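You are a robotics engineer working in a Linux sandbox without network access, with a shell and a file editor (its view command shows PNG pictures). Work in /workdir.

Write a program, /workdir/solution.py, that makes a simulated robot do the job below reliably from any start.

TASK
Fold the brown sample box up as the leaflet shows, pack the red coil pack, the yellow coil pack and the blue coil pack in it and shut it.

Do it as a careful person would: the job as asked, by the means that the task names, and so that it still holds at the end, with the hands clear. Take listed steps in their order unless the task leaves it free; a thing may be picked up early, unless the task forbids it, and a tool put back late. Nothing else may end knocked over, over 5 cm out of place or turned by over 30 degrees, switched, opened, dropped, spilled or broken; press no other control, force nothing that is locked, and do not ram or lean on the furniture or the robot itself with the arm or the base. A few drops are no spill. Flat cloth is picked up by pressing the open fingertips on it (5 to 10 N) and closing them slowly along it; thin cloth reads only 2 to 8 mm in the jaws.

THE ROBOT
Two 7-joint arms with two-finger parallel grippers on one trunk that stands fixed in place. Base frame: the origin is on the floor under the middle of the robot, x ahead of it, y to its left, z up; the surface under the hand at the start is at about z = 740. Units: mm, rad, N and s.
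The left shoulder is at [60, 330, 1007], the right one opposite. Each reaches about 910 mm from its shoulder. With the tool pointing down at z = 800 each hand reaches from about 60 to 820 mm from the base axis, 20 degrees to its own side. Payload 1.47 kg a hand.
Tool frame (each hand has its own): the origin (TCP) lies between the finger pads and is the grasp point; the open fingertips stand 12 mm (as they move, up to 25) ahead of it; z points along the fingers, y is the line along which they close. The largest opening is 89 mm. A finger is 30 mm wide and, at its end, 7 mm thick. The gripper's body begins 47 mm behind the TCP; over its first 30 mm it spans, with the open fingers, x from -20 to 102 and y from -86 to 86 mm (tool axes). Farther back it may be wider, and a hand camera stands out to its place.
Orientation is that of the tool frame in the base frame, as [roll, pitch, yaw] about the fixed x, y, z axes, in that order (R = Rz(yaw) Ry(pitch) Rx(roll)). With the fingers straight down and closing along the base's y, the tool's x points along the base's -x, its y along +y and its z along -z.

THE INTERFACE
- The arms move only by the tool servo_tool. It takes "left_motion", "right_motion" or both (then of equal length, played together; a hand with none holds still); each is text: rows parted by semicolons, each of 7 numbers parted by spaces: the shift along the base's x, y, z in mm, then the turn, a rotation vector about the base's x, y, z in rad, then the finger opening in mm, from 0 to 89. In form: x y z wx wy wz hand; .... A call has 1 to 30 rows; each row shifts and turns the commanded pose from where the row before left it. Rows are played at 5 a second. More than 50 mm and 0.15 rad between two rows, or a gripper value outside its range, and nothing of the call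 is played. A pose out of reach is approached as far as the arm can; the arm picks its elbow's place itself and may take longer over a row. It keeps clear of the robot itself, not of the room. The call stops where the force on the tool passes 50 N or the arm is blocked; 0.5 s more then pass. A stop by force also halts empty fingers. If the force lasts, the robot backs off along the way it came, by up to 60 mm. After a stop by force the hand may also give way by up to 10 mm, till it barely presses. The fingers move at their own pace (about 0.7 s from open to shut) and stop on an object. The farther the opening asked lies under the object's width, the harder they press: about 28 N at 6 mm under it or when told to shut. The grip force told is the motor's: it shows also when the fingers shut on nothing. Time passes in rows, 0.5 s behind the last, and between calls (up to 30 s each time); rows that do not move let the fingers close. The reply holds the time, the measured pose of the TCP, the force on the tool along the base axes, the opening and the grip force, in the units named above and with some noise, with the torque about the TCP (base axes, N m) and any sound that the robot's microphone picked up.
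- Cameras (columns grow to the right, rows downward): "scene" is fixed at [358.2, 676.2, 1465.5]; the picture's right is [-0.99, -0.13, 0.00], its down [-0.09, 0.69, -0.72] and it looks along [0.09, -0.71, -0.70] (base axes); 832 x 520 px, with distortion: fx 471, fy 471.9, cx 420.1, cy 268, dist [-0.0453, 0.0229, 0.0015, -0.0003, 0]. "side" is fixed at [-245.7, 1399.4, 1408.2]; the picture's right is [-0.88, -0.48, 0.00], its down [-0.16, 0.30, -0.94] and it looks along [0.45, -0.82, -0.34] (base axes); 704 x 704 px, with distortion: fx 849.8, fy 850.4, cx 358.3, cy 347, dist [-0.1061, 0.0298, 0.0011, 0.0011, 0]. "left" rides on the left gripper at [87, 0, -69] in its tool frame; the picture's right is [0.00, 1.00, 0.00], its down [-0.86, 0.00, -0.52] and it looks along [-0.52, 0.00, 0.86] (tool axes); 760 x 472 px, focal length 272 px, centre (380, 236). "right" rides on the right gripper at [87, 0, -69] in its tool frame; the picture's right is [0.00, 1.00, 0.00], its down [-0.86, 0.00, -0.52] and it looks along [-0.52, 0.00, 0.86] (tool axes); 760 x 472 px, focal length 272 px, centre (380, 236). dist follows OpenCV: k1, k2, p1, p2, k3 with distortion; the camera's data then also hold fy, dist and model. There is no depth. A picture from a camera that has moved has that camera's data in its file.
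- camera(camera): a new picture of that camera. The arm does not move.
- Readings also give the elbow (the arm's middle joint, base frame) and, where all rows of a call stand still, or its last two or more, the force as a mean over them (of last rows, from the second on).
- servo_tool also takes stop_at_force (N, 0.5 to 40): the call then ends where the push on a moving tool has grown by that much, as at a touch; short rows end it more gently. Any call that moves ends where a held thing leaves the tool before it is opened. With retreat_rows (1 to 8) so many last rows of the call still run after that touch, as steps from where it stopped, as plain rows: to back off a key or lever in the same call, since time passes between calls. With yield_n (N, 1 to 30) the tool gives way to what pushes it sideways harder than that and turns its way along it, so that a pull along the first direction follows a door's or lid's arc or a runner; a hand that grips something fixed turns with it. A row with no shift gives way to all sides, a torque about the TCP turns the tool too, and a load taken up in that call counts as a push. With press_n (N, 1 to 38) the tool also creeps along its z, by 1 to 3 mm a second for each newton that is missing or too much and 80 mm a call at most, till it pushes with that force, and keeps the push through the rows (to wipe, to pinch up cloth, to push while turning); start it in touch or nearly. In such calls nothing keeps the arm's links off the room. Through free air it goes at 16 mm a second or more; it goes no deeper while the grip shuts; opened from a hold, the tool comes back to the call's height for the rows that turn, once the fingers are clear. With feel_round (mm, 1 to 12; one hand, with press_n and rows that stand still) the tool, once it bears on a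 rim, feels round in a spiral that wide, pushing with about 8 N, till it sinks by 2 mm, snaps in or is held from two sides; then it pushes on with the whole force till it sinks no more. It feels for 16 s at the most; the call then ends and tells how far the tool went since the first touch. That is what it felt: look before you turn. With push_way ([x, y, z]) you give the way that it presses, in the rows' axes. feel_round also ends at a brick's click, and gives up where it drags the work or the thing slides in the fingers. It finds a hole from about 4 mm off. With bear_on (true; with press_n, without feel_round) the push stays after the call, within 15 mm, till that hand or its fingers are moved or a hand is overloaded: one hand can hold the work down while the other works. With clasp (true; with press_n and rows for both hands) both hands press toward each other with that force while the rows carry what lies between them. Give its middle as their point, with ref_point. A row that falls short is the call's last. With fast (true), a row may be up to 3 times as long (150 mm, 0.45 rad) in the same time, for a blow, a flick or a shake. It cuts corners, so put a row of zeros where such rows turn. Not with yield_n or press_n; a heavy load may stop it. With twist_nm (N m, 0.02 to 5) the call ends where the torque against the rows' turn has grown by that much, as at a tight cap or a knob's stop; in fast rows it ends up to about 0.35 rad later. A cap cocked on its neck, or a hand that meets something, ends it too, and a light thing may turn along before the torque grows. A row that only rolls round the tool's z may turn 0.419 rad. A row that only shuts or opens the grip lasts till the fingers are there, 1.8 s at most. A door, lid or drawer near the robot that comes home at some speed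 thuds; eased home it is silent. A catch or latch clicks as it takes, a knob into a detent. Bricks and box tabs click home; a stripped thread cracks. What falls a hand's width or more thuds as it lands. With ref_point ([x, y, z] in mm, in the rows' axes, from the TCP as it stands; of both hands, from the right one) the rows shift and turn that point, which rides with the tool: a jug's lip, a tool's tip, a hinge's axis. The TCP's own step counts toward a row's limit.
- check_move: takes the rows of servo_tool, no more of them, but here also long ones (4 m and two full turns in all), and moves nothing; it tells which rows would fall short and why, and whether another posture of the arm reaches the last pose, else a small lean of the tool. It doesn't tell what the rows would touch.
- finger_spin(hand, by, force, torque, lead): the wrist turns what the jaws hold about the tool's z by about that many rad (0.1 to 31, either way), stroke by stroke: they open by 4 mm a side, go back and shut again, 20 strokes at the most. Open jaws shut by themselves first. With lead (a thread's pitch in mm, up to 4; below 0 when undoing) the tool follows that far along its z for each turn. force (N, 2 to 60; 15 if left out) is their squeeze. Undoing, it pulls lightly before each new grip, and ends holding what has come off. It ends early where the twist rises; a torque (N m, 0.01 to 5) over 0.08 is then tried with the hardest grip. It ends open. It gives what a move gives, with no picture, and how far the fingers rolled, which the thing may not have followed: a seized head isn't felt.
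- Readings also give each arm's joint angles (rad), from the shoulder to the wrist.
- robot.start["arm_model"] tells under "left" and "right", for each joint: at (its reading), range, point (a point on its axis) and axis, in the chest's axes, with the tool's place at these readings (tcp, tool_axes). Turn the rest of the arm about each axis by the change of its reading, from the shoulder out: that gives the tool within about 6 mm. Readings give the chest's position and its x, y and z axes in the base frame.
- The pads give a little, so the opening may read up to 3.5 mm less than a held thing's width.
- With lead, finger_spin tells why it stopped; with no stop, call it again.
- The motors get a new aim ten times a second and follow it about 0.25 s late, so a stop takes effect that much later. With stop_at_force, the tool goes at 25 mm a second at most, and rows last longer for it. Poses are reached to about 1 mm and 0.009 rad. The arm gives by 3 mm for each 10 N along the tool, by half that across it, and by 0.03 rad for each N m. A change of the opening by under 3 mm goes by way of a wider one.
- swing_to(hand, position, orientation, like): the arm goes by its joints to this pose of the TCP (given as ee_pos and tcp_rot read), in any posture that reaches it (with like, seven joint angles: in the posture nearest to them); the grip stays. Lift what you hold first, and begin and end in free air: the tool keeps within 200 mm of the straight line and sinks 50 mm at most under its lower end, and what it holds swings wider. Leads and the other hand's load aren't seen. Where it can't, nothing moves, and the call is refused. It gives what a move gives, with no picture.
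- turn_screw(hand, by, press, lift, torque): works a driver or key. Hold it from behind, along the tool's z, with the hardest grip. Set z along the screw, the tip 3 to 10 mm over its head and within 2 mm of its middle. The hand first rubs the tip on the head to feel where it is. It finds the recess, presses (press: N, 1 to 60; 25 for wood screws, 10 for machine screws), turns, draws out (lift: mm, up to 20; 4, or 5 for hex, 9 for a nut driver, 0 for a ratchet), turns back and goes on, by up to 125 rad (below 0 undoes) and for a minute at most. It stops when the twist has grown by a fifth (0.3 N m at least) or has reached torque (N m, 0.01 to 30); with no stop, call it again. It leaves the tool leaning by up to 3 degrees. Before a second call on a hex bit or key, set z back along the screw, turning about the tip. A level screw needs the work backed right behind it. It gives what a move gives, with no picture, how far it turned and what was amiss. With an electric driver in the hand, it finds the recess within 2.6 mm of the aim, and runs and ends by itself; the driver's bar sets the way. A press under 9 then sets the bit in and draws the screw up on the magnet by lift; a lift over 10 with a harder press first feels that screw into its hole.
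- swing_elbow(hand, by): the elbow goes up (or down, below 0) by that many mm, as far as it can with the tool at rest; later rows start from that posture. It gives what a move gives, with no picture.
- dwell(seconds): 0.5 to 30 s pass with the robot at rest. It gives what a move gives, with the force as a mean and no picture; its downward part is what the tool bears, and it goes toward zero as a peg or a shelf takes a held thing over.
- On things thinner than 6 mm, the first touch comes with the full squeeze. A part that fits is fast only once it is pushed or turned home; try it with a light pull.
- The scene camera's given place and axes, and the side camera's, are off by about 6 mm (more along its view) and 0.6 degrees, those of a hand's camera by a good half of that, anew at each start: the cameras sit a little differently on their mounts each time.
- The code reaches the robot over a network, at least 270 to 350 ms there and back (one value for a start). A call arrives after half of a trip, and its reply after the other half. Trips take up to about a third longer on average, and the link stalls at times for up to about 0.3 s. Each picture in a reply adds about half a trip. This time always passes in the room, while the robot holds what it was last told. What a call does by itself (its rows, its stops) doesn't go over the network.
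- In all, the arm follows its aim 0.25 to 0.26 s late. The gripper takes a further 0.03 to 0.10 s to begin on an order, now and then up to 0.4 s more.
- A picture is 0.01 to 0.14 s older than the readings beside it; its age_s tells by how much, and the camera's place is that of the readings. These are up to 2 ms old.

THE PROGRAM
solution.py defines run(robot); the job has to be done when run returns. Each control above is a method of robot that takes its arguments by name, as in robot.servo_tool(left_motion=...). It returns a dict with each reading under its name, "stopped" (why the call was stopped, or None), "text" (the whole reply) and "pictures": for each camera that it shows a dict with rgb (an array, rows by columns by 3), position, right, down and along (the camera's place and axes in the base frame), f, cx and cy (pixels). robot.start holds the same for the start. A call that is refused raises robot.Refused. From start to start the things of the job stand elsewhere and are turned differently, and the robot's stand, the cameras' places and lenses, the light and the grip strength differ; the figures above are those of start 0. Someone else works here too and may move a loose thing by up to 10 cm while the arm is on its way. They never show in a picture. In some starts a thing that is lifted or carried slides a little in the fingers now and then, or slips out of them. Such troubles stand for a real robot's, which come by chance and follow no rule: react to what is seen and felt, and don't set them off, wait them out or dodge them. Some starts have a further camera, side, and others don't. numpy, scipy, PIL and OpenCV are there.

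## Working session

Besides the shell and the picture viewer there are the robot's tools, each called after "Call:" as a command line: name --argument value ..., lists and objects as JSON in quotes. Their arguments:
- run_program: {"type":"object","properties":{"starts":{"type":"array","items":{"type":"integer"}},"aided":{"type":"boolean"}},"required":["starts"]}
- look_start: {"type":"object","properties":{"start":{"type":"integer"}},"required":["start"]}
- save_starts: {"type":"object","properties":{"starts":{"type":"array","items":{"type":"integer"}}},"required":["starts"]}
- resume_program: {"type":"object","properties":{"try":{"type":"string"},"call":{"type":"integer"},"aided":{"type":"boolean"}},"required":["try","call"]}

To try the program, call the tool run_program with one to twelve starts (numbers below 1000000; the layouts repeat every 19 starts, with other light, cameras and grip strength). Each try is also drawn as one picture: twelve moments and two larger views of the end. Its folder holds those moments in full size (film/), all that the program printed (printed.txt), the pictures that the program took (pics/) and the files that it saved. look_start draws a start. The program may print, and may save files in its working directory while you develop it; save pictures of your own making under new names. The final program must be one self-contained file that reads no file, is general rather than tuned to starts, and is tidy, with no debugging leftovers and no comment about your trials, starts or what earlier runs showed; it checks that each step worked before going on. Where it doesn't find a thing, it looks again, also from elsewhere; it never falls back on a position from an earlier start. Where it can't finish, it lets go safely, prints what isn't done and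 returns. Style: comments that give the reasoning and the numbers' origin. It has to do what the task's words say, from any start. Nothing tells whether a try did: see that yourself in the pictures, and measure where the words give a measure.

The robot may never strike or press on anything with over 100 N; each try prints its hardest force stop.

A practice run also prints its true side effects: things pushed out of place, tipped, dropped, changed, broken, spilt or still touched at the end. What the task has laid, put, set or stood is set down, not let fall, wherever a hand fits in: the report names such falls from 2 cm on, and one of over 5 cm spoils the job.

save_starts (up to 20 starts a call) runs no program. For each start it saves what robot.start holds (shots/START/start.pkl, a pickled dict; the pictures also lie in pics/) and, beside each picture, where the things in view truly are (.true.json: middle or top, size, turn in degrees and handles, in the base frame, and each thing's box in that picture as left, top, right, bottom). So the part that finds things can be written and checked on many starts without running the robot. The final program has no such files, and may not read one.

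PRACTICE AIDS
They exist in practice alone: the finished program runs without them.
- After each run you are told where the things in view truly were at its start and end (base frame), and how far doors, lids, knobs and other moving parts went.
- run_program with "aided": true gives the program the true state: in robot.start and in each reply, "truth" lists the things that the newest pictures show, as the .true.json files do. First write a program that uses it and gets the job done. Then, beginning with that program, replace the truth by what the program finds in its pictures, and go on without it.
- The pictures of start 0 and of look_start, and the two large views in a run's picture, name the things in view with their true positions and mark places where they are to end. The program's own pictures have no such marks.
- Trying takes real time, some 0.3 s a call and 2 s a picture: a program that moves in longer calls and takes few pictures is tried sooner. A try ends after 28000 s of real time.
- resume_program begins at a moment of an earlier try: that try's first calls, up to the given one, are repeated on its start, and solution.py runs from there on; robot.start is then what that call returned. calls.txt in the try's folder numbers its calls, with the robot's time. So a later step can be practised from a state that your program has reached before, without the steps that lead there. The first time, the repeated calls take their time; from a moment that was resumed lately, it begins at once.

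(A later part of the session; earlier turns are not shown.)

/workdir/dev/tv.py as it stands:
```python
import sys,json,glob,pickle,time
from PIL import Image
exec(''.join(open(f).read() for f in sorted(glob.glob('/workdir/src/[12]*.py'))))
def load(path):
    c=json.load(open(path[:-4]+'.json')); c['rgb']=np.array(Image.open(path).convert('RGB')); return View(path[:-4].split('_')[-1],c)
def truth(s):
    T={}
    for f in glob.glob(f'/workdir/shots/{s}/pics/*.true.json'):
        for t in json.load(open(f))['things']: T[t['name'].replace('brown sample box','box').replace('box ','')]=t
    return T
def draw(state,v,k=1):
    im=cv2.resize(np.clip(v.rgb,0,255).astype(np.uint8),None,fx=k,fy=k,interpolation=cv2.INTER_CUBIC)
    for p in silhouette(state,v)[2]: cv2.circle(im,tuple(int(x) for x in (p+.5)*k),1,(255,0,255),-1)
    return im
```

```bash
cd /workdir && sed -n 400,800p src/50_job.py; cat dev/harness.py dev/sum.py dev/ov.py mk.sh
```

```text
                    self.arms.move(step=8, **{hand: [pad(*place) for place in places]})
                self.box.update({name: 86.0, side + ' side': 88.0})
                self.inspect(hand, viewpoint, side + ' side', name)
            if self.box[name] <= 65:
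                raise Failed('the %s does not stay in' % name)

    def fold_front_ears(self):
        self.hold_floor(25)
        self.fold_ears('right', 'front', SEE_SIDES)

    def fold_front_wall(self):
        """Stand the front wall up against the ears and roll the inner wall over them."""
        self.hold_floor(60)
        creases = 'front wall', 'wall top', 'inner wall'
        self.inspect('right', SEE_FRONT, *(creases if self.box['front wall'] > 30 else creases[:1]))
        if self.box['front wall'] < 30:
            crease, length = FRONT_V * Y, FRONT_V - INNER_END
            self.raise_edge('right', 'front wall', crease, -Y, length, 0, SEE_FRONT, press=10, enough=11)

            def pad(v, z):
                return self.pose((0, FRONT_V - v, z), (0, 0, -3), OPEN, finger_toward(0, -Y))

            self.arms.move(right=pad(length + 10, 90))
            self.arms.place(right=pad(length + 10, 8))
            self.arms.move(step=10, settle=2, right=[pad(length * cos(a) + CARD / 2, length * sin(a) - 16)
                                                     for a in (18, 30, 42, 55, 70, 80, 90)])
            self.arms.wait(5)
            self.arms.move(step=20, right=[pad(45, 84), pad(110, 110)])
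            self.box['front wall'] = 47.0
            self.inspect('right', SEE_FRONT, 'front wall')
            if self.box['front wall'] < 30:
                raise Failed('the front wall does not come up')
        if self.box['front wall'] < 80:
            self.crease_wall_top()
            self.turn_inner_wall_down()
        for _ in range(3):
            self.pinch_inner_wall()
            self.box.update(dict.fromkeys(creases, 90.0))
            self.inspect('right', SEE_FRONT, 'front wall')
            if self.box['front wall'] < 80:
                raise Failed('the rolled front wall springs open again')
            # Pushing on the wall's top sends both tabs into their slots, each with a click.
            self.arms.move(right=self.pose((0, -84.6, 90), DOWN, 0), settle=2)
            self.arms.place(right=self.pose((0, -84.6, 60), DOWN, 0))
            self.arms.move(step=1.5, stop_at_force=35, right=self.arms.shifted('right', -20 * Z))
            self.arms.move(settle=1, right=self.arms.shifted('right', 40 * Z))
            if self.arms.clicks >= 2:
                break
        else:
            print('The front wall stands, but its tabs were not both heard to click home.')
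        self.box.update({name: 90.0 for name in (*creases, 'left side', 'right side')})

    def crease_wall_top(self):
        """Push the inner wall over with the outer pad, so that it stays leaning over the tray."""
        def pad(point, opening=50):
            return self.pose(point, DOWN, opening, finger_toward(0, -Y))

        def at(angle):
            # Past the level, the finger's 5.5 mm thick end bears with its outer corner.
            return pad(on_inner_wall(angle, 34) + Z * 5.5 * np.tan(np.radians(max(0, angle - 90))))

        self.arms.move(right=pad((0, -190, 120)))
        self.arms.place(right=pad((0, -190, 55)))
        self.arms.move(step=10, settle=1, right=[pad((0, -160, 60)), pad((0, -125, 80)), at(0)])
        for angles in ((15, 30, 45), (60, 75, 90), (100, 110), (120, 130)):
            self.arms.move(step=6, settle=1, right=[at(a) for a in angles])
            if self.arms.force('right')[2] > 18:
                break
        self.arms.wait(5)
        self.arms.move(step=15, settle=1, right=[at(a) for a in (105, 80, 50, 20, -10)]
                       + [pad((0, -140, 90)), pad((0, -165, 90), OPEN)])

    def turn_inner_wall_down(self):
        """The outer pad keeps the front wall up while the inner one, as the hand straightens,
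        turns the inner wall down into the tray."""
        outer = finger_toward(0, -Y)

        def behind(v, z, opening=OPEN):
            return self.pose((0, v, z), (0, 0, -45), opening, outer)

        self.arms.move(right=behind(-165, 70))
        self.arms.place(right=behind(-140, 26))
        self.arms.move(step=8, settle=1, right=[behind(-115, 34), behind(-92.1, 41)])
        self.arms.move(settle=2, right=[behind(-92.1, 41, opening) for opening in (80, 70, 60, 50)])
        for angle, lean, radius in ((70, -33, 33), (85, -24, 33), (100, -16, 34), (115, -10, 36),
                                    (130, -5, 38), (142, -2, 40), (152, 0, 41)):
            point = on_inner_wall(angle, radius)
            opening = (point[1] - FRONT_V + CARD / 2) / cos(lean)
            self.arms.move(step=4, settle=1, right=self.pose(point, (0, 0, lean), opening, -outer))

    def pinch_inner_wall(self):
        """Pinch the inner wall against the ears. The hand rises as it shuts, because the tabs
        jam on the floor if they are dragged down."""
        def astride(opening, z):
            return self.pose((0, FRONT_V - CARD / 2 + max(opening, 10.5) / 2, z), DOWN, opening)

        if self.tip('right')[2] > WALL_TOP:
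            self.arms.place(right=astride(30, 70))
        for _ in range(3):
            self.arms.move(step=3, settle=1, right=astride(30, 10))
            for opening, z in ((23, 11), (16, 14), (10, 17), (0, 19)):
                self.arms.move(step=1.5, settle=1, right=astride(opening, z))
            if self.arms.opening('right') < 14:
                self.arms.move(step=1, settle=1, right=astride(0, 15))
                self.release_wall('right')
                return
            self.arms.move(settle=2, right=astride(30, 19))
        raise Failed('the inner wall does not go down behind the ears')

    def fold_back_ears(self):
        self.pinch_wall('right')
        self.unhold()
        self.inspect('left', SEE_BACK, 'left back ear', 'right back ear')
        self.fold_ears('left', 'back', SEE_BACK)
        self.release_wall('right')
        self.park('right')

    def fold_back_wall(self):
        """Make the back crease by tipping the tray, so that the lid stays flat on the table for
        its wings and flap. The lid's weight then leaves the tray standing at about 37 degrees."""
        self.pinch_wall('left', ['floor'])
        start = self.box['floor']
        if start < 5 and self.box['y'] > 160:
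            # The right hand is to reach the lid; the rolled front wall has left 100 mm free.
            self.box['y'] = max(150, self.box['y'] - 75)
            self.arms.move(step=10, settle=1, left=self.on_wall(0, 0))
        self.arms.move(step=20, settle=1, left=[self.on_wall(a, 0) for a in np.linspace(start, 92, 20)])
        self.arms.wait(7)
        self.arms.move(settle=1, left=[self.on_wall(a, 0) for a in range(90, 44, -5)])
        self.release_wall('left', 45)
        self.box['floor'] = 37.0
        self.arms.move(settle=2, left=self.pose((0, 300, 240), DOWN, OPEN))
        self.look(HANDS, ['floor'])
        if self.box['floor'] < 20:
            raise Failed('the back crease does not take')

    def fold_wings_and_flap(self):
        if not self.holding:
            self.arms.move(left=[self.risen('left', 220), self.pose((0, 370, 200), (90, 0, 0), OPEN)])
        self.hold('right', 179, (0, 0, -23), ['left'], [(0, -150, 220), (0, 0, 195), (0, 120, 125)])
        length = WING_END - WING_U
        for side in ('right', 'left'):
            name, out = side + ' wing', SIGN[side] * X
            crease, upto = WING_U * out + 270 * Y, 155
            self.inspect('left', SEE_WINGS, name)
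            self.raise_edge('left', name, crease, out, length, 90, SEE_WINGS)
            # A wing that leans out by more than 7 degrees lands on the side instead of inside it.
            for _ in range(4):
                if self.box[name] >= 85:
                    break
                if self.box[name] > 60:
                    upto = min(175, upto + (88 - self.box[name]) / 0.63)
                self.overbend('left', crease, out, length, 90, upto, 6, opening=40)
                self.box[name] = 86.0
                self.inspect('left', SEE_WINGS, name)
            if self.box[name] < 83:
                raise Failed('the %s does not stay up' % name)
        crease, length = FLAP_V * Y, FLAP_END - FLAP_V
        self.inspect('left', SEE_FLAP, 'flap')
        self.raise_edge('left', 'flap', crease, Y, length, 0, SEE_FLAP)
        # The flap is left leaning outward: its spring against the front wall keeps the lid shut.
        upto = 120
        for _ in range(3):
            if self.box['flap'] >= 62:
                break
            if self.box['flap'] > 45:
                upto += (70 - self.box['flap']) / 0.63
            self.overbend('left', crease, Y, length, 0, upto, 6, opening=40)
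            self.box['flap'] = 70.0
            self.inspect('left', SEE_FLAP, 'flap')
        if self.box['flap'] < 60:
            raise Failed('the flap does not stay up')
        self.arms.move(left=self.pose((0, 400, 240), DOWN, 40))
        self.unhold()
        self.arms.move(right=[self.pose(p, (0, 0, -23), 0) for p in ((0, 120, 125), (0, 0, 195))])
        self.park('right')

    def lay_tray_down(self):
        if self.box['floor'] > 5:
            self.arms.move(left=self.pose((0, 150, 280), (0, 0, 30), 40))
            self.pinch_wall('left', ['floor'])
            tilt = self.box['floor']
            self.arms.move(step=20, settle=2, left=[self.on_wall(a, 0) for a in np.linspace(tilt, 0, 12)])
            self.release_wall('left')
            self.box.update({'floor': 0.0, 'back wall': tilt - 2})
        self.arms.move(settle=2, left=[self.risen('left', 240), self.pose((0, 100, 300), DOWN, 40)])
        self.look(HANDS, ['floor', 'back wall'])
        if self.box['floor'] > 5:
            raise Failed('the tray does not lie flat')
        self.box['floor'] = 0.0
        self.park('left')

    # ----- packing

    def seek_pack(self, colour):
        """Look for a pack from one place over the table after another."""
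        for spot in ((450, -250), (400, -50), (450, -400), (380, 150)):
            above = self.pose((0, 0, 280), DOWN, 50, place=(*spot, 0))
            self.arms.move(settle=2, right=[self.risen('right', 200), above])
            packs = [find_pack(self.box, self.view(camera), colour)
                     for camera in ('right', 'scene')]
            packs = [pack for pack in packs if pack and pack['misfit'] < 16]
            if packs:
                return min(packs, key=lambda pack: pack['misfit'])
        raise Failed('the %s pack is not to be seen' % colour)

    def over_pack(self, pack, height, opening):
        least = bearing('right', pack['middle']) - 165
        place = (*pack['middle'][:2], least + (pack['yaw'] - least) % 180)
        pose = self.pose((0, 0, height), DOWN, pack['width'], place=place)
        return np.r_[pose[:6], opening]

    def is_packed(self, pack, u):
        middle, yaw = self.local(pack['middle']), (pack['yaw'] - self.box['yaw']) % 180 - 90
        return (abs(middle[0] - u) < 8 and abs(middle[1] - PACK_V) < 20 and abs(yaw) < 8
                and pack['misfit'] < 3)

    def pick(self, colour, pack):
        """Take a pack by the top 9 mm of its long sides: only the fingers' ends are thin enough
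        to go between two packs. Returns how high the tips are above its underside."""
        for _ in range(5):
            self.arms.move(settle=2, right=[self.risen('right', 100), self.over_pack(pack, 120, 70)])
            seen = find_pack(self.box, self.view('right'), colour)
            still = seen and np.linalg.norm(seen['middle'] - pack['middle']) < 12 and seen['misfit'] < 3
            pack = seen or self.seek_pack(colour)
            if still:
                break
        else:
            raise Failed('the %s pack does not lie flat and still' % colour)
        opening = pack['width'] + 12
        high = PACK_WIDTH + PACK_HEIGHT - pack['width'] - 9
        self.arms.place(right=self.over_pack(pack, pack['base'] + high + 22, opening))
        low = self.over_pack(pack, pack['base'] + high, opening)
        if self.arms.move(step=4, stop_at_force=5, right=low):
            raise Failed('the fingers come down on the %s pack' % colour)
        self.arms.grip('right', 0)
        if abs(self.arms.opening('right') - pack['width']) > 5:
            raise Failed('the %s pack is not between the fingers' % colour)
        self.carrying = True
        return pack['width'], high

    def put_in(self, u, width, high):
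        """Carry the held pack to its place and set it down. Tells whether it stayed in the hand."""
        def over(height):
            return np.r_[self.pose((u, PACK_V, height + high), (-90, 0, 0), width)[:6], 0]

        def carry(poses, **options):
            self.arms.move(carry=True, right=poses, **options)
            self.carrying = self.arms.opening('right') > width - 6
            return self.carrying

        clear = WALL_TOP + 20
        if not carry([self.risen('right', clear + high), over(clear)], step=25, settle=1):
            return False
        self.look(HANDS)
        if not carry([over(clear), over(WALL_TOP + 5)], step=20, settle=1):
            return False
        if not carry(over(CARD), step=4, stop_at_force=5):
            return False
        if self.tip('right')[2] > CARD + high + 15:
            carry(over(clear), step=20)
            raise Failed('the pack does not go down into the box')
        self.carrying = False
        self.arms.grip('right', width + 7)
        self.arms.move(step=20, right=self.risen('right', 70))
        return True

    def pack(self, colour):
        pack = self.seek_pack(colour)
        for _ in range(5):
            if self.put_in(PACK_PLACES[colour], *self.pick(colour, pack)):
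                self.arms.move(settle=2, right=self.pose((0, 10, 150), (-90, 0, 0), OPEN))
                pack = find_pack(self.box, self.look(['right'])[0], colour)
                if pack and self.is_packed(pack, PACK_PLACES[colour]):
                    return
            self.arms.move(settle=2, right=self.arms.shifted('right', opening=OPEN))
            self.arms.move(settle=2, right=self.risen('right', 220))
            pack = self.seek_pack(colour)
        raise Failed('the %s pack does not get to its place' % colour)

    # ----- shutting

    def is_shut(self):
        self.approach(lambda: {hand: [self.risen(hand, 150), self.pose(SEE_LID[hand], DOWN, OPEN)]
                               for hand in HANDS}, list(CAMERA_SPREAD), ['back wall', 'lid'])
        return self.box['back wall'] > 84 and self.box['lid'] > 85

    def crease_lid(self):
        """The right hand holds the tray while the left one's shut fingers swing the lid up from
        behind, and leaves before the lid comes down on it. The lid springs back to upright."""
        def behind(back_wall, lid, radius=None, lean=45):
            # The two shut fingers are 12 mm thick, and their corner touches first.
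            off = CARD / 2 + 6 * max(0, cos(back_wall + lid - 90 - lean))
            return self.pose(on_lid(back_wall, lid, radius or 158 - lid / 5, off), (0, 0, lean), 0)

        self.is_shut()
        if self.box['lid'] > 25:
            return
        self.pinch_wall('right', ['back wall'])
        start = self.box['back wall']
        self.arms.move(left=[self.pose((0, 380, 260), (0, 0, 30), 0),
                             behind(start - 20, 0, 185), behind(start - 10, 0)])
        self.arms.move(step=20, left=[behind(a, 5) for a in np.linspace(start - 5, 88, 8)])
        self.arms.move(step=15, settle=1, left=[behind(91, a) for a in (5, 15, 25, 30)])
        self.arms.grip('right', 40)
        self.arms.move(step=15, right=[self.on_wall(0, 40, 62), self.pose((0, -250, 120), DOWN, 40)])
        # At 68 degrees the wings are in, and the flap is still 30 mm above the front wall.
        caught = self.arms.move(step=5, stop_at_force=6, left=[
            behind(91, a, lean=min(45, 0.9 * (90 - a))) for a in (40, 50, 60, 68)])
        self.arms.move(step=20, left=[behind(a, b) for a, b in ((91, 45), (75, 40), (60, 35), (45, 20))])
        self.box.update({'back wall': 53.0, 'lid': 37.0})
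        if caught:
            raise Failed('a wing catches on the tray')

    def shut_lid(self):
        """The open left hand sits astride the lid's crease: one finger lowers the lid and the other
        keeps the back wall up. The right hand stops the tray from sliding, then tucks the flap in."""
        def astride(rise, back=0, up=0):
            # The lid rises toward its end by `rise` degrees; the hand leans a little more than
            # that, which takes the back finger below the crease.
            more, gap = np.interp(rise, (20, 45), (6, 12)), CARD / 2 + 0.8
            z = (CARD / 2 - 85 * sin(more) - gap * sin(rise)) / cos(rise)
            return self.pose(on_lid(90, 0, 0, 0) + (0, gap + back, z + up), (0, 0, rise + more), 85,
                             finger_toward(0, Y))

        def ahead(v, z):
            # Leaning by 55 degrees, the shut fingers touch with the upper corner of their ends.
            return self.pose((0, v - 6 * cos(55), z - 6 * sin(55)), (0, 0, -55), 0)

        def on_flap(rise):
            # Bent to 103 degrees, the flap's edge passes 5 mm inside the front wall.
            _, v, z = on_lid(90, 90 - rise, FLAP_V - LID_V, 0)
            below = min(20, z - WALL_TOP - 12)
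            return ahead(v - below * cos(103 - rise) / sin(103 - rise) - CARD / 2, z - below)

        if self.is_shut():
            return
        self.arms.move(left=astride(45, 120, 60), right=ahead(-130, 80))
        self.arms.place(left=astride(45, 100), right=ahead(-106, 38))
        self.arms.move(step=5, settle=1, right=ahead(FRONT_V - CARD / 2 - 0.8, 38))
        self.arms.move(step=10, settle=1, left=astride(45))
        if self.arms.move(step=5, stop_at_force=10, left=[astride(a) for a in (38, 32, 26, 20)]):
            raise Failed('the lid catches on the tray')
        self.arms.move(step=15, right=[ahead(-115, 42), ahead(-115, 88)])
        self.arms.move(step=5, settle=2, right=on_flap(20))
        rises = (17, 14, 12, 10)
        caught = self.arms.move(step=3, stop_at_force=8, left=[astride(a) for a in rises],
                                right=[on_flap(a) for a in rises])
        self.arms.move(step=15, right=ahead(-140, 80))
        if not caught:
            self.arms.move(step=2, stop_at_force=15, left=[astride(5), astride(0), astride(0, up=-10)])
            self.arms.wait(10)
            self.box.update({'back wall': 90.0, 'lid': 90.0})
        self.arms.move(step=10, left=[self.arms.shifted('left', self.way((0, 4, 10))),
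                                      astride(25, 30, 30), astride(45, 120, 60)])
        self.arms.wait(10)
        if not self.is_shut():
            raise Failed('the lid does not stay shut')


def run(robot):
    job = Job(robot)
    steps = [('find the blank', job.survey),
             ('slide the blank to where there is room', job.drag_blank),
             ('fold the sides up', job.fold_sides),
             ('fold the front ears in', job.fold_front_ears),
             ('fold the front wall up and roll it over', job.fold_front_wall),
             ('fold the back ears in', job.fold_back_ears),
             ('fold the back wall up', job.fold_back_wall),
             ('fold the wings and the flap', job.fold_wings_and_flap),
             ('lay the tray down', job.lay_tray_down),
             *[('pack the %s coil pack' % colour, lambda colour=colour: job.pack(colour))
               for colour in PACK_PLACES],
             ('swing the lid over', job.crease_lid),
             ('shut the box', job.shut_lid)]
    for done, (name, step) in enumerate(steps):
        for _ in range(4):
            try:
                step()
                break
            except (Failed, robot.Refused) as trouble:
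                print('Could not %s: %s.' % (name, trouble))
                try:
                    job.let_go()
                except (Failed, robot.Refused) as trouble:
                    print('Could not take the hands away: %s.' % trouble)
        else:
            print('Not done:', '; '.join(name for name, _ in steps[done:]) + '.')
            return
    print('The box is folded, packed and shut.')


# ================= development harness (not part of the final program)
import sys, time, traceback, pickle
_log = open('log.txt', 'w')
_T = {}
def _w(*a):
    print(*a, file=_log, flush=True)
def _short(k): return ''.join(w[0] for w in k.split()) if ' ' in k else k
class _Spy:
    def __init__(s, robot):
        s.r = robot; s.start = robot.start; s.Refused = robot.Refused; s.n = 0; s.t = 0; s.job = None; s.see(robot.start)
    def see(s, r):
        s.t = r.get('t', s.t)
        for t in r.get('truth', []) or []:
            _T[t['name'].replace('brown sample box', 'box').replace('box ', '')] = dict(t, n=s.n)
    def ang(s):
        return ' '.join('%s=%.0f' % (_short(k), t['now']) for k, t in sorted(_T.items()) if 'now' in t and t['n'] == s.n and abs(t['now']) > 0.6)
    def __getattr__(s, name):
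        def call(**kw):
            r = getattr(s.r, name)(**kw); s.n += 1; s.see(r)
            if name != 'camera':
                f = sys._getframe(1); st = []
                while f and len(st) < 2:
                    if f.f_code.co_name not in ('move', 'wait', 'place', 'grip', 'carry'): st.append('%s:%d' % (f.f_code.co_name, f.f_lineno))
                    f = f.f_back
                j = s.job; old = j.arms.reading; j.arms.reading = r; out = ''
                for h in HANDS:
                    if h + '_motion' in kw or (name == 'dwell' and j.tip(h)[2] < 200):
                        out += '%s(%.1f,%.1f,%.1f) F(%.1f,%.1f,%.1f) o%.0f ' % (h[0], *j.tip(h), *(turn(Z, -j.box['yaw']) @ j.arms.force(h)), j.arms.opening(h))
                j.arms.reading = old
                extra = [l for l in r['text'].split('\n') if not l.startswith(('left_', 'right_', 'chest', 't:', 'left joints', 'right joints', 'stops so far'))]
                _w('  %d t%.0f %s %s| %s %s' % (s.n, s.t, st[0], out, s.ang(), ('! ' + ' | '.join(extra)[:110]) if extra else ''))
            return r
        return call
def _place_error(job, spy):
    M = {'back wall': (0, 91.7), 'front wall': (0, -91.6), 'left side': (-86.5, 0), 'right side': (86.5, 0), 'lid': (0, 139.1), 'flap': (0, 312.1)}
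    F = panel_frames(job.box); e = []
    for k, m in M.items():
        k2 = 'lid flap' if k == 'flap' else k
        if k2 in _T and _T[k2]['n'] == spy.n:
            e.append(turn(Z, -job.box['yaw']) @ (F[k][0] @ (*m, 1.5) + F[k][1] - _T[k2]['pivot']))
    return 'err u%.1f v%.1f yaw%.1f' % (*np.mean(e, 0)[:2], job.box['yaw'] - _T['box']['yaw']) if e else ''
_run = run
def run(robot):
    spy = _Spy(robot)
    init, look, survey = Job.__init__, Job.look, Job.survey
    def _init(j, r): spy.job = j; init(j, r)
    def _look(j, cameras, creases=()):
        try: views = look(j, cameras, creases)
        except Failed: _w('LOOK FAILED', spy.n, spy.ang()); pickle.dump({k: v for k, v in j.box.items() if k != 'table'}, open('box_%03d.pkl' % spy.n, 'wb')); raise
        _w('LOOK %d t%.0f %s (%.1f %.1f %.1f) %s %s %s | %s' % (spy.n, spy.t, ''.join(v.camera[0] for v in views), *j.place, agreement(j.box, views), _place_error(j, spy), ' '.join('%s=%.1f' % (_short(k), j.box[k]) for k in creases), spy.ang()))
        pickle.dump({k: v for k, v in j.box.items() if k != 'table'}, open('box_%03d.pkl' % spy.n, 'wb'))
        return views
    def _survey(j):
        survey(j); _w('SURVEY', np.round(j.place, 1), _place_error(j, spy), *[np.round(j.box[c], 2) for c in CAMERA_SPREAD], 'workable', is_workable(j.place, j.room), work_place(j.room))
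        pickle.dump({k: v for k, v in j.box.items() if k != 'table'}, open('box_%03d.pkl' % spy.n, 'wb')); cv2.imwrite('table.png', j.box['table'] * 255); cv2.imwrite('room.png', np.clip(128 + 4 * j.room, 0, 255).astype(np.uint8))
    Job.__init__, Job.look, Job.survey = _init, _look, _survey
    global find_pack
    fp = find_pack
    def find_pack(state, view, colour):
        p = fp(state, view, colour); t = _T.get(colour + ' coil pack')
        _w('PACK', spy.n, view.camera, colour, p and '(%.0f %.0f %.0f) local %s base %.0f w%.0f m%.1f' % (*p['middle'][:2], p['yaw'], np.round(spy.job.local(p['middle'])[:2]), p['base'], p['width'], p['misfit']), t and (t['centre'], t.get('yaw'), t.get('tilt')))
        return p
    fi = Failed.__init__
    def _fi(s, *a): _w('FAILED', *a); fi(s, *a)
    Failed.__init__ = _fi
    try: _run(spy)
    except Exception: traceback.print_exc(file=_log); _log.flush(); raise
    print('t=%.0f' % spy.t, spy.ang()); _w('END t=%.0f' % spy.t, spy.ang())
# python3 dev/sum.py RUNPREFIX : near-failures of each try
import sys,glob,re
for d in sorted(glob.glob('/workdir/runs/'+sys.argv[1]+'*')):
    L=open(d+'/log.txt').read().split('\n'); print('==',d.split('/')[-1],[l for l in L if l.startswith('END')])
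    meas=[]; worst=[]; big=[]
    for l in L:
        if l.startswith(('FAILED','Traceback','LOOK FAILED')): print('  ',l[:150])
        m=re.match(r'LOOK (\d+) t\d+ (\w+) \((.*?)\) \((\d+), (\d+)\) (err u(\S+) v(\S+) yaw\S+)? ?(.*?) ?\| ?(.*)',l)
        if m:
            tr=dict(x.split('=') for x in m[10].split()); a={'rw':'rlw','lw':'llw','flap':'lf'}
            for x in m[9].split():
                k,v=x.split('='); t=tr.get(a.get(k,k))
                if abs(float(v))>3 or t: meas.append('%s%.0f%s'%(k,float(v),'(%s)'%t if t and abs(float(t)-float(v))>3 else ''))
            if int(m[5])>0.2*int(m[4]) or int(m[4])<90 or (m[7] and max(abs(float(m[7])),abs(float(m[8])))>2.6): worst.append('%s%s:%s/%s,%s,%s'%(m[1],m[2],m[4],m[5],m[7],m[8]))
        m=re.match(r'  (\d+) t\d+ (\w+):\d+ (.*)',l)
        if m:
            if '! ' in l and not re.search('changed by as much|heard: click|pressed|bears|press',l): big.append('%s %s %s'%(m[1],m[2],l.split('! ')[1][:70]))
            F=[sum(float(x)**2 for x in f.split(','))**.5 for f in re.findall(r'F\((.*?)\)',l)]
            if F and max(F)>38: big.append('%s %s F%.0f'%(m[1],m[2],max(F)))
    print('   ',' '.join(meas)); print('    weak looks:',' '.join(worst))
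    for b in big: print('    ',b)
# python3 dev/ov.py RUN n[:k] ... : overlay of the state saved at call n on its last k pictures -> pics/m.png
exec(open('/workdir/dev/tv.py').read())
run=glob.glob('/workdir/runs/'+sys.argv[1]+'*')[0]
calls=[int(l.split()[0]) for l in open(run+'/calls.txt') if l.split()[-1]=='camera']
pics=[p for p in sorted(glob.glob(run+'/pics/*.png'),key=lambda p:int(p.split('/')[-1].split('_')[0])) if not p.split('/')[-1].startswith('000')]
print(len(calls),len(pics))
ims=[]
for a in sys.argv[2:]:
    n,k=(map(int,(a+':1').split(':')[:2]))
    st=pickle.load(open(run+'/box_%03d.pkl'%n,'rb'))
    st['table']=cv2.imread(run+'/table.png',0)//255
    for c,p in [(c,p) for c,p in zip(calls,pics) if c<=n][-k:]:
        v=load(p); im=np.clip(v.rgb,0,255).astype(np.uint8).copy()
        _,_,pixel,normal=silhouette(st,v)
        if len(pixel):
            rgb=v.colours(pixel[:,None]+np.array([[-2.5],[2.5]])*normal[:,None]); card,table=is_card(rgb),is_table(rgb)
            for q,good,bad in zip(pixel,card[:,0]&table[:,1],table[:,0]|card[:,1]):
                cv2.circle(im,tuple(int(x+.5) for x in q),1,(255,0,0) if bad else (255,255,0) if good else (255,0,255),-1)
        cv2.putText(im,'%d %s %s'%(c,v.camera,agreement(st,[v])),(5,20),0,0.6,(255,255,255),2)
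        ims.append(cv2.resize(im,(760,472)))
if len(ims)%2 and len(ims)>1: ims.append(ims[0]*0)
Image.fromarray(np.vstack([np.hstack(ims[i:i+2]) for i in range(0,len(ims),2)])).save('/workdir/pics/m.png')
#!/bin/bash
# ./mk.sh [harness files]: src/*.py + extras -> solution.py
cd /workdir; cat src/*.py "$@" > solution.py; python3 -m py_compile solution.py; wc -l solution.py
```

```bash
cd /workdir && grep -n "pluck\|raise_edge\|FAILED\|LOOK" runs/028_start5/log.txt | cut -c1-200 | sed -n 1,400p | awk 'NR>=1' | grep -n "" | sed -n 1,10p; echo ...; L=$(grep -n "fold_front\|hold:" runs/028_start5/log.txt | tail -30 | head -1 | cut -d: -f1); grep -n "FAILED" runs/028_start5/log.txt
```

```text
1:10:LOOK 23 t50 lr (468.8 231.6 31.0) (210, 4) err u-0.3 v0.2 yaw0.0  | 
2:23:LOOK 37 t78 lr (450.8 199.4 -0.1) (403, 4) err u0.6 v-0.1 yaw-0.1  | 
3:26:LOOK 41 t86 rl (450.7 199.4 -0.1) (375, 25) err u0.5 v0.1 yaw-0.1  | 
4:32:LOOK 47 t98 r (450.6 199.4 -0.0) (198, 4) err u0.1 v0.1 yaw-0.0 rs=0.1 | 
5:33:  48 t100 pluck:934 r(94.0,-35.9,93.1) F(0.1,-0.1,-0.3) o89 |  
6:34:  49 t102 pluck:935 r(93.6,-35.7,14.9) F(-0.0,0.3,0.9) o89 |  
7:35:  50 t103 pluck:935 r(94.5,-35.2,14.4) F(0.3,-0.1,0.4) o89 |  
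8:36:  51 t105 pluck:936 r(96.0,-34.9,2.2) F(-0.3,-1.1,2.8) o89 |  
9:37:  52 t107 pluck:938 r(89.5,-34.1,2.2) F(7.0,3.1,1.6) o89 |  
10:38:  53 t109 pluck:942 r(87.0,-36.0,12.0) F(13.4,4.9,-0.7) o89 | rs=12 
...
84:FAILED the left side does not stay up
212:FAILED the front wall does not come up from the table
282:FAILED the front wall does not come up from the table
352:FAILED the front wall does not come up from the table
419:FAILED the front wall does not come up from the table
```

```bash
cd /workdir && sed -n 140,250p runs/028_start5/log.txt | cut -c1-170
```

```text
  155 t351 fold_ears:1024 r(-149.4,-122.9,13.7) F(-0.3,-0.1,-0.5) o0 | lbe=-27 lfe=-27 ls=86 rbe=-10 rfe=85 rs=85 
  156 t352 fold_ears:1024 r(-149.2,-126.0,14.4) F(-0.2,0.2,0.0) o0 | lbe=-27 lfe=-27 ls=86 rbe=-10 rfe=85 rs=85 
  157 t354 fold_ears:1024 r(-150.4,-126.2,13.4) F(-0.3,0.7,-0.8) o0 | lbe=-27 lfe=-27 ls=86 rbe=-10 rfe=85 rs=85 
  158 t358 fold_ears:1026 r(-77.4,-66.2,13.0) F(0.2,0.2,0.4) o50 | lbe=-27 lfe=138 ls=88 rbe=-10 rfe=85 rs=85 
  159 t362 fold_ears:1026 r(-68.6,-112.4,12.8) F(-0.1,0.3,0.3) o41 | lbe=-27 lfe=84 ls=89 rbe=-10 rfe=85 rs=85 
  160 t364 inspect:754 r(-3.2,-90.1,114.6) F(-0.9,0.5,0.4) o41 | lbe=-27 lfe=83 ls=89 rbe=-10 rfe=85 rs=85 
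LOOK 161 t364 r (459.2 200.6 1.5) (182, 2) err u-0.3 v0.0 yaw0.5 ls=89.7 lfe=87.8 | lbe=-27 lfe=83 ls=89 rbe=-10 rfe=85 rs=85
  162 t367 hold_floor:833 r(0.9,-89.6,114.5) F(-0.7,0.5,-0.4) o89 | lbe=-27 lfe=83 ls=89 rbe=-10 rfe=85 rs=85 
  163 t369 unhold:827 l(-12.3,23.6,22.8) F(0.8,0.4,-0.4) o0 | lbe=-27 lfe=83 ls=89 rbe=-10 rfe=85 rs=85 
  164 t370 unhold:829 l(-12.7,23.6,79.7) F(-0.8,0.2,-0.6) o0 | lbe=-27 lfe=83 ls=89 rbe=-10 rfe=85 rs=85 
  165 t372 approach:762 l(0.8,60.1,80.9) F(-0.6,-0.1,-0.1) o0 | lbe=-27 lfe=83 ls=89 rbe=-10 rfe=85 rs=85 
LOOK 167 t372 rl (457.2 200.2 1.3) (324, 37) err u0.0 v-0.1 yaw0.3  | lbe=-27 lfe=83 ls=89 rbe=-10 rfe=85 rs=85
  168 t375 hold:813 l(0.1,60.8,45.7) F(-0.7,0.8,-0.1) o0 | lbe=-27 lfe=83 ls=89 rbe=-10 rfe=85 rs=85 
  169 t378 hold:814 l(2.2,60.6,10.1) F(-0.6,0.3,1.2) o0 | lbe=-27 lfe=83 ls=89 rbe=-10 rfe=85 rs=85 ! stopped in row 11 (left hand): the force on the tool changed by as m
  170 t380 hold:818 l(2.5,60.9,9.4) F(-10.8,-0.7,29.7) o0 | lbe=-27 lfe=83 ls=89 rbe=-10 rfe=85 rs=85 
  171 t382 hold:821 l(2.6,60.9,9.3) F(-5.0,-1.4,32.8) o0 | lbe=-27 lfe=83 ls=89 rbe=-10 rfe=85 rs=85 
  172 t386 inspect:754 r(1.5,-130.3,149.9) F(-1.0,-0.1,0.6) o89 | lbe=-27 lfe=83 ls=89 rbe=-10 rfe=85 rs=85 
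LOOK 173 t386 r (457.9 200.5 1.3) (241, 2) err u0.2 v0.2 yaw0.3 fw=0.5 | lbe=-27 lfe=83 ls=89 rbe=-10 rfe=85 rs=85
  174 t388 pluck:934 r(0.7,-153.0,93.3) F(-0.7,-1.3,0.4) o89 | lbe=-27 lfe=83 ls=89 rbe=-10 rfe=85 rs=85 
  175 t389 pluck:935 r(-1.4,-152.0,14.5) F(0.5,-0.4,-0.2) o89 | lbe=-27 lfe=83 ls=89 rbe=-10 rfe=85 rs=85 
  176 t391 pluck:935 r(0.0,-153.7,14.2) F(-0.7,-0.4,-0.6) o89 | lbe=-27 lfe=83 ls=89 rbe=-10 rfe=85 rs=85 
  177 t392 pluck:935 r(0.4,-152.0,13.7) F(-0.0,-0.1,-1.1) o89 | lbe=-27 lfe=83 ls=89 rbe=-10 rfe=85 rs=85 
  178 t394 pluck:936 r(0.4,-151.7,2.7) F(0.3,0.4,1.9) o89 | lbe=-27 lfe=83 ls=89 rbe=-10 rfe=85 rs=85 
  179 t396 pluck:938 r(0.7,-146.5,2.2) F(-2.0,-5.1,4.3) o89 | lbe=-27 lfe=83 ls=89 rbe=-10 rfe=85 rs=85 
  180 t398 pluck:942 r(1.0,-145.9,9.1) F(-0.3,-9.4,0.1) o89 | fw=2 iw=2 lbe=-27 lfe=83 ls=89 rbe=-10 rfe=85 rs=85 wt=2 
  181 t403 pluck:947 r(1.2,-81.4,76.1) F(-0.2,-0.1,-0.2) o89 | lbe=-27 lfe=83 ls=89 rbe=-10 rfe=85 rs=85 
  182 t405 pluck:949 r(-0.4,-161.9,74.6) F(0.6,-0.7,0.2) o89 | lbe=-27 lfe=83 ls=89 rbe=-10 rfe=85 rs=85 
  183 t407 inspect:754 r(-2.7,-130.0,151.8) F(-0.2,0.2,-0.1) o89 | lbe=-27 lfe=83 ls=89 rbe=-10 rfe=85 rs=85 
LOOK 184 t407 r (458.5 201.2 1.3) (243, 2) err u0.3 v0.0 yaw0.3 fw=0.7 | lbe=-27 lfe=83 ls=89 rbe=-10 rfe=85 rs=85
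  185 t409 pluck:934 r(3.0,-152.0,91.1) F(0.2,0.5,-0.2) o89 | lbe=-27 lfe=83 ls=89 rbe=-10 rfe=85 rs=85 
  186 t411 pluck:935 r(3.6,-153.3,13.0) F(-0.4,-0.2,-0.6) o89 | lbe=-27 lfe=83 ls=89 rbe=-10 rfe=85 rs=85 
  187 t412 pluck:935 r(-0.1,-152.6,13.6) F(0.5,0.2,-0.6) o89 | lbe=-27 lfe=83 ls=89 rbe=-10 rfe=85 rs=85 
  188 t414 pluck:935 r(-0.1,-152.2,14.1) F(-0.6,0.4,0.3) o89 | lbe=-27 lfe=83 ls=89 rbe=-10 rfe=85 rs=85 
  189 t416 pluck:936 r(-0.4,-151.8,2.5) F(-0.1,-0.3,0.1) o89 | lbe=-27 lfe=83 ls=89 rbe=-10 rfe=85 rs=85 
  190 t418 pluck:938 r(-0.3,-146.9,2.1) F(-0.4,-4.0,1.2) o89 | lbe=-27 lfe=83 ls=89 rbe=-10 rfe=85 rs=85 
  191 t420 pluck:942 r(0.4,-145.9,9.6) F(-2.0,-9.6,-0.3) o89 | fw=2 iw=3 lbe=-27 lfe=83 ls=89 rbe=-10 rfe=85 rs=85 wt=3 
  192 t424 pluck:947 r(0.1,-79.2,75.6) F(0.8,0.9,-0.3) o89 | lbe=-27 lfe=83 ls=89 rbe=-10 rfe=85 rs=85 
  193 t427 pluck:949 r(-0.3,-161.6,74.9) F(1.1,-0.6,-0.3) o89 | lbe=-27 lfe=83 ls=89 rbe=-10 rfe=85 rs=85 
  194 t429 inspect:754 r(-0.4,-128.7,150.3) F(0.5,0.2,-0.2) o89 | lbe=-26 lfe=83 ls=89 rbe=-10 rfe=85 rs=85 
LOOK 195 t429 r (459.2 201.7 1.3) (241, 2) err u-0.1 v0.1 yaw0.3 fw=0.7 | lbe=-26 lfe=83 ls=89 rbe=-10 rfe=85 rs=85
  196 t431 pluck:934 r(1.5,-152.8,93.4) F(-0.5,-0.5,-0.3) o89 | lbe=-26 lfe=83 ls=89 rbe=-10 rfe=85 rs=85 
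  197 t433 pluck:935 r(1.7,-153.5,15.4) F(-0.2,-0.3,-0.8) o89 | lbe=-26 lfe=83 ls=89 rbe=-10 rfe=85 rs=85 
  198 t434 pluck:935 r(-0.5,-152.8,13.4) F(-0.2,-0.5,0.5) o89 | lbe=-26 lfe=83 ls=89 rbe=-10 rfe=85 rs=85 
  199 t436 pluck:935 r(-0.5,-152.0,14.9) F(-0.4,0.3,-0.9) o89 | lbe=-26 lfe=83 ls=89 rbe=-10 rfe=85 rs=85 
  200 t438 pluck:936 r(-0.4,-153.2,2.6) F(-0.9,0.9,1.8) o89 | lbe=-26 lfe=83 ls=89 rbe=-10 rfe=85 rs=85 
  201 t439 pluck:938 r(0.2,-146.8,2.4) F(-1.0,-2.8,3.0) o89 | lbe=-26 lfe=83 ls=89 rbe=-10 rfe=85 rs=85 
  202 t441 pluck:942 r(0.2,-146.3,8.1) F(-0.5,-9.7,0.4) o89 | fw=1 iw=2 lbe=-26 lfe=83 ls=89 rbe=-10 rfe=85 rs=85 wt=2 
  203 t446 pluck:947 r(-0.7,-79.2,76.4) F(-0.6,0.0,-0.6) o89 | lbe=-26 lfe=83 ls=89 rbe=-10 rfe=85 rs=85 
  204 t448 pluck:949 r(0.3,-161.9,75.8) F(-0.6,-0.4,-0.4) o89 | lbe=-26 lfe=83 ls=89 rbe=-10 rfe=85 rs=85 
  205 t451 inspect:754 r(-0.0,-130.0,152.1) F(-0.4,0.1,0.1) o89 | lbe=-26 lfe=83 ls=89 rbe=-10 rfe=85 rs=85 
LOOK 206 t451 r (459.5 202.2 1.3) (242, 2) err u-0.3 v0.4 yaw0.3 fw=0.9 | lbe=-26 lfe=83 ls=89 rbe=-10 rfe=85 rs=85
  207 t453 pluck:934 r(0.1,-151.6,90.7) F(-0.1,0.4,0.5) o89 | lbe=-26 lfe=83 ls=89 rbe=-10 rfe=85 rs=85 
  208 t455 pluck:935 r(2.0,-152.2,12.9) F(-0.3,0.3,-0.5) o89 | lbe=-26 lfe=83 ls=89 rbe=-10 rfe=85 rs=85 
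  209 t456 pluck:935 r(-0.2,-152.8,14.4) F(-0.2,-0.1,0.9) o89 | lbe=-26 lfe=83 ls=89 rbe=-10 rfe=85 rs=85 
  210 t458 pluck:936 r(-1.7,-152.4,3.0) F(0.4,0.8,1.9) o89 | lbe=-26 lfe=83 ls=89 rbe=-10 rfe=85 rs=85 
  211 t460 pluck:938 r(-2.0,-147.1,2.4) F(-1.3,-3.9,5.9) o89 | lbe=-26 lfe=83 ls=89 rbe=-10 rfe=85 rs=85 
  212 t462 pluck:942 r(-1.8,-146.4,8.9) F(-1.2,-9.7,0.3) o89 | fw=2 iw=2 lbe=-26 lfe=83 ls=89 rbe=-10 rfe=85 rs=85 wt=2 
  213 t467 pluck:947 r(-1.5,-80.8,76.0) F(-0.3,0.1,0.1) o89 | lbe=-26 lfe=83 ls=89 rbe=-10 rfe=85 rs=85 
  214 t469 pluck:949 r(-0.7,-161.4,76.1) F(0.3,-0.8,0.4) o89 | lbe=-26 lfe=83 ls=89 rbe=-10 rfe=85 rs=85 
  215 t471 inspect:754 r(1.9,-129.7,150.0) F(0.0,0.0,0.3) o89 | lbe=-26 lfe=83 ls=89 rbe=-10 rfe=85 rs=85 
LOOK 216 t471 r (460.1 201.9 1.3) (237, 2) err u-0.2 v-0.2 yaw0.3 fw=0.7 | lbe=-26 lfe=83 ls=89 rbe=-10 rfe=85 rs=85
  217 t473 pluck:934 r(-0.2,-153.1,92.6) F(0.2,-0.1,-1.0) o89 | lbe=-26 lfe=83 ls=89 rbe=-10 rfe=85 rs=85 
  218 t475 pluck:935 r(-1.6,-154.5,14.6) F(0.3,-0.0,0.0) o89 | lbe=-26 lfe=83 ls=89 rbe=-10 rfe=85 rs=85 
  219 t476 pluck:935 r(0.7,-152.7,14.0) F(-0.3,-0.7,0.3) o89 | lbe=-26 lfe=83 ls=89 rbe=-10 rfe=85 rs=85 
  220 t478 pluck:935 r(0.7,-152.7,13.9) F(0.6,-0.8,0.0) o89 | lbe=-26 lfe=83 ls=89 rbe=-10 rfe=85 rs=85 
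  221 t480 pluck:936 r(0.2,-151.9,2.4) F(0.6,0.6,3.3) o89 | lbe=-26 lfe=83 ls=89 rbe=-10 rfe=85 rs=85 
  222 t482 pluck:938 r(0.6,-146.7,2.4) F(-0.4,-3.4,2.9) o89 | lbe=-26 lfe=83 ls=89 rbe=-10 rfe=85 rs=85 
  223 t484 pluck:942 r(0.9,-146.1,8.4) F(-1.1,-10.2,-0.3) o89 | fw=2 iw=2 lbe=-26 lfe=83 ls=89 rbe=-10 rfe=85 rs=85 wt=2 
  224 t488 pluck:947 r(0.3,-81.6,75.4) F(0.2,0.1,0.5) o89 | lbe=-26 lfe=83 ls=89 rbe=-10 rfe=85 rs=85 
  225 t491 pluck:949 r(1.1,-161.6,75.6) F(-0.4,1.5,0.2) o89 | lbe=-26 lfe=83 ls=89 rbe=-10 rfe=85 rs=85 
  226 t493 inspect:754 r(-2.0,-132.3,150.3) F(0.5,-0.9,-0.2) o89 | lbe=-26 lfe=83 ls=89 rbe=-10 rfe=85 rs=85 
LOOK 227 t493 r (460.5 202.3 1.2) (239, 2) err u-0.1 v-0.0 yaw0.2 fw=0.7 | lbe=-26 lfe=83 ls=89 rbe=-10 rfe=85 rs=85
FAILED the front wall does not come up from the table
  228 t496 let_go:870 r(-2.5,-130.0,210.1) F(-0.8,0.8,-0.2) o89 | lbe=-26 lfe=83 ls=89 rbe=-10 rfe=85 rs=85 
  229 t497 unhold:827 l(-3.8,58.9,24.5) F(0.1,-0.0,0.3) o0 | lbe=-26 lfe=83 ls=89 rbe=-10 rfe=85 rs=85 
  230 t499 unhold:829 l(-4.9,59.2,79.4) F(-0.1,-0.3,0.6) o0 | lbe=-26 lfe=83 ls=89 rbe=-10 rfe=85 rs=85 
  231 t503 park:856 l(-1.3,400.5,279.8) F(-0.1,0.1,0.0) o40 | lbe=-26 lfe=83 ls=89 rbe=-10 rfe=85 rs=85 
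  232 t506 park:856 r(2.0,-361.5,281.7) F(-0.6,-0.2,0.2) o40 | lfe=83 rbe=-10 rfe=85 
  233 t510 hold_floor:833 r(1.1,-90.1,117.0) F(0.2,1.2,0.4) o89 | lbe=-26 lfe=83 ls=89 rbe=-10 rfe=85 rs=85 
  234 t514 approach:762 l(-2.6,59.7,81.0) F(-0.6,-0.1,0.4) o0 | lbe=-26 lfe=83 ls=89 rbe=-10 rfe=85 rs=85 
LOOK 236 t514 rl (459.3 201.9 1.1) (354, 27) err u0.1 v0.1 yaw0.1  | lbe=-26 lfe=83 ls=89 rbe=-10 rfe=85 rs=85
  237 t518 hold:813 l(-0.6,60.0,46.4) F(-0.3,0.3,0.0) o0 | lbe=-26 lfe=83 ls=89 rbe=-10 rfe=85 rs=85 
  238 t521 hold:814 l(-1.4,59.6,10.2) F(0.3,0.8,1.4) o0 | lbe=-26 lfe=83 ls=89 rbe=-10 rfe=85 rs=85 ! stopped in row 10 (left hand): the force on the tool changed by as m
  239 t523 hold:818 l(-0.9,59.8,9.3) F(-10.5,-0.5,30.3) o0 | lbe=-26 lfe=83 ls=89 rbe=-10 rfe=85 rs=85 
  240 t524 hold:821 l(-0.7,59.7,9.4) F(-5.9,-0.7,27.9) o0 | lbe=-26 lfe=83 ls=89 rbe=-10 rfe=85 rs=85 
  241 t529 inspect:754 r(1.1,-130.2,152.5) F(0.4,-0.6,0.2) o89 | lbe=-26 lfe=83 ls=89 rbe=-10 rfe=85 rs=85 
LOOK 242 t529 r (460.1 202.1 1.2) (233, 2) err u0.3 v0.3 yaw0.2 fw=0.8 | lbe=-26 lfe=83 ls=89 rbe=-10 rfe=85 rs=85
  243 t531 pluck:934 r(0.7,-152.6,92.0) F(0.2,0.1,0.7) o89 | lbe=-26 lfe=83 ls=89 rbe=-10 rfe=85 rs=85 
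  244 t533 pluck:935 r(1.6,-151.1,11.9) F(-0.5,-0.3,-0.4) o89 | lbe=-26 lfe=83 ls=89 rbe=-10 rfe=85 rs=85 
  245 t534 pluck:935 r(-0.1,-153.6,14.8) F(-0.6,0.5,0.6) o89 | lbe=-26 lfe=83 ls=89 rbe=-10 rfe=85 rs=85 
  246 t536 pluck:935 r(-0.4,-152.2,14.6) F(-0.6,0.1,0.9) o89 | lbe=-26 lfe=83 ls=89 rbe=-10 rfe=85 rs=85 
  247 t538 pluck:936 r(-0.7,-153.2,2.5) F(0.0,0.3,1.6) o89 | lbe=-26 lfe=83 ls=89 rbe=-10 rfe=85 rs=85 
  248 t540 pluck:938 r(-1.0,-147.1,2.0) F(-0.8,-2.5,2.9) o89 | lbe=-26 lfe=83 ls=89 rbe=-10 rfe=85 rs=85 
  249 t542 pluck:942 r(-0.8,-146.2,8.8) F(-1.1,-9.1,0.5) o89 | fw=2 iw=2 lbe=-26 lfe=83 ls=89 rbe=-10 rfe=85 rs=85 wt=2 
  250 t546 pluck:947 r(-0.6,-81.7,75.7) F(-0.4,0.5,-0.4) o89 | lbe=-26 lfe=83 ls=89 rbe=-10 rfe=85 rs=85 
  251 t549 pluck:949 r(-0.5,-162.1,74.4) F(-0.3,0.5,-0.2) o89 | lbe=-26 lfe=83 ls=89 rbe=-10 rfe=85 rs=85 
  252 t551 inspect:754 r(-0.4,-131.0,150.9) F(-0.4,-0.2,0.0) o89 | lbe=-26 lfe=83 ls=89 rbe=-10 rfe=85 rs=85 
LOOK 253 t551 r (460.6 202.4 1.2) (235, 2) err u0.0 v-0.1 yaw0.2 fw=1.1 | lbe=-26 lfe=83 ls=89 rbe=-10 rfe=85 rs=85
  254 t553 pluck:934 r(-0.1,-150.7,93.2) F(-0.5,-0.8,0.0) o89 | lbe=-26 lfe=83 ls=89 rbe=-10 rfe=85 rs=85 
  255 t554 pluck:935 r(0.9,-150.5,14.3) F(-0.5,0.3,0.4) o89 | lbe=-26 lfe=83 ls=89 rbe=-10 rfe=85 rs=85 
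  256 t556 pluck:935 r(-0.4,-152.6,14.5) F(-0.1,-0.7,0.2) o89 | lbe=-26 lfe=83 ls=89 rbe=-10 rfe=85 rs=85 
  257 t557 pluck:935 r(0.3,-153.0,13.9) F(0.1,-0.8,-0.6) o89 | lbe=-26 lfe=83 ls=89 rbe=-10 rfe=85 rs=85 
  258 t560 pluck:936 r(-0.3,-152.7,2.3) F(-1.3,-0.9,3.4) o89 | lbe=-26 lfe=83 ls=89 rbe=-10 rfe=85 rs=85 
  259 t561 pluck:938 r(1.0,-147.4,2.0) F(0.5,-0.2,2.9) o89 | lbe=-26 lfe=83 ls=89 rbe=-10 rfe=85 rs=85 
  260 t563 pluck:942 r(1.1,-146.0,8.0) F(1.0,-10.5,0.0) o89 | fw=1 iw=2 lbe=-26 lfe=83 ls=89 rbe=-10 rfe=85 rs=85 wt=2 
  261 t568 pluck:947 r(1.1,-81.1,75.9) F(0.1,-0.1,0.4) o89 | lbe=-26 lfe=83 ls=89 rbe=-10 rfe=85 rs=85 wt=-1 
  262 t570 pluck:949 r(-1.2,-161.3,75.4) F(-0.0,-0.6,0.8) o89 | lbe=-26 lfe=83 ls=89 rbe=-10 rfe=85 rs=85 wt=-1 
  263 t572 inspect:754 r(1.2,-131.1,149.6) F(-0.4,-0.1,-0.2) o89 | lbe=-26 lfe=83 ls=89 rbe=-10 rfe=85 rs=85 wt=-1 
LOOK 264 t572 r (461.2 202.7 1.1) (233, 2) err u0.3 v0.1 yaw0.1 fw=0.6 | lbe=-26 lfe=83 ls=89 rbe=-10 rfe=85 rs=85 wt=-1
  265 t575 pluck:934 r(-0.5,-151.6,93.7) F(0.3,-0.4,-0.3) o89 | lbe=-26 lfe=83 ls=89 rbe=-10 rfe=85 rs=85 wt=-1 
  266 t576 pluck:935 r(1.3,-149.0,16.7) F(-1.1,-0.7,0.0) o89 | lbe=-26 lfe=83 ls=89 rbe=-10 rfe=85 rs=85 wt=-1 
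```

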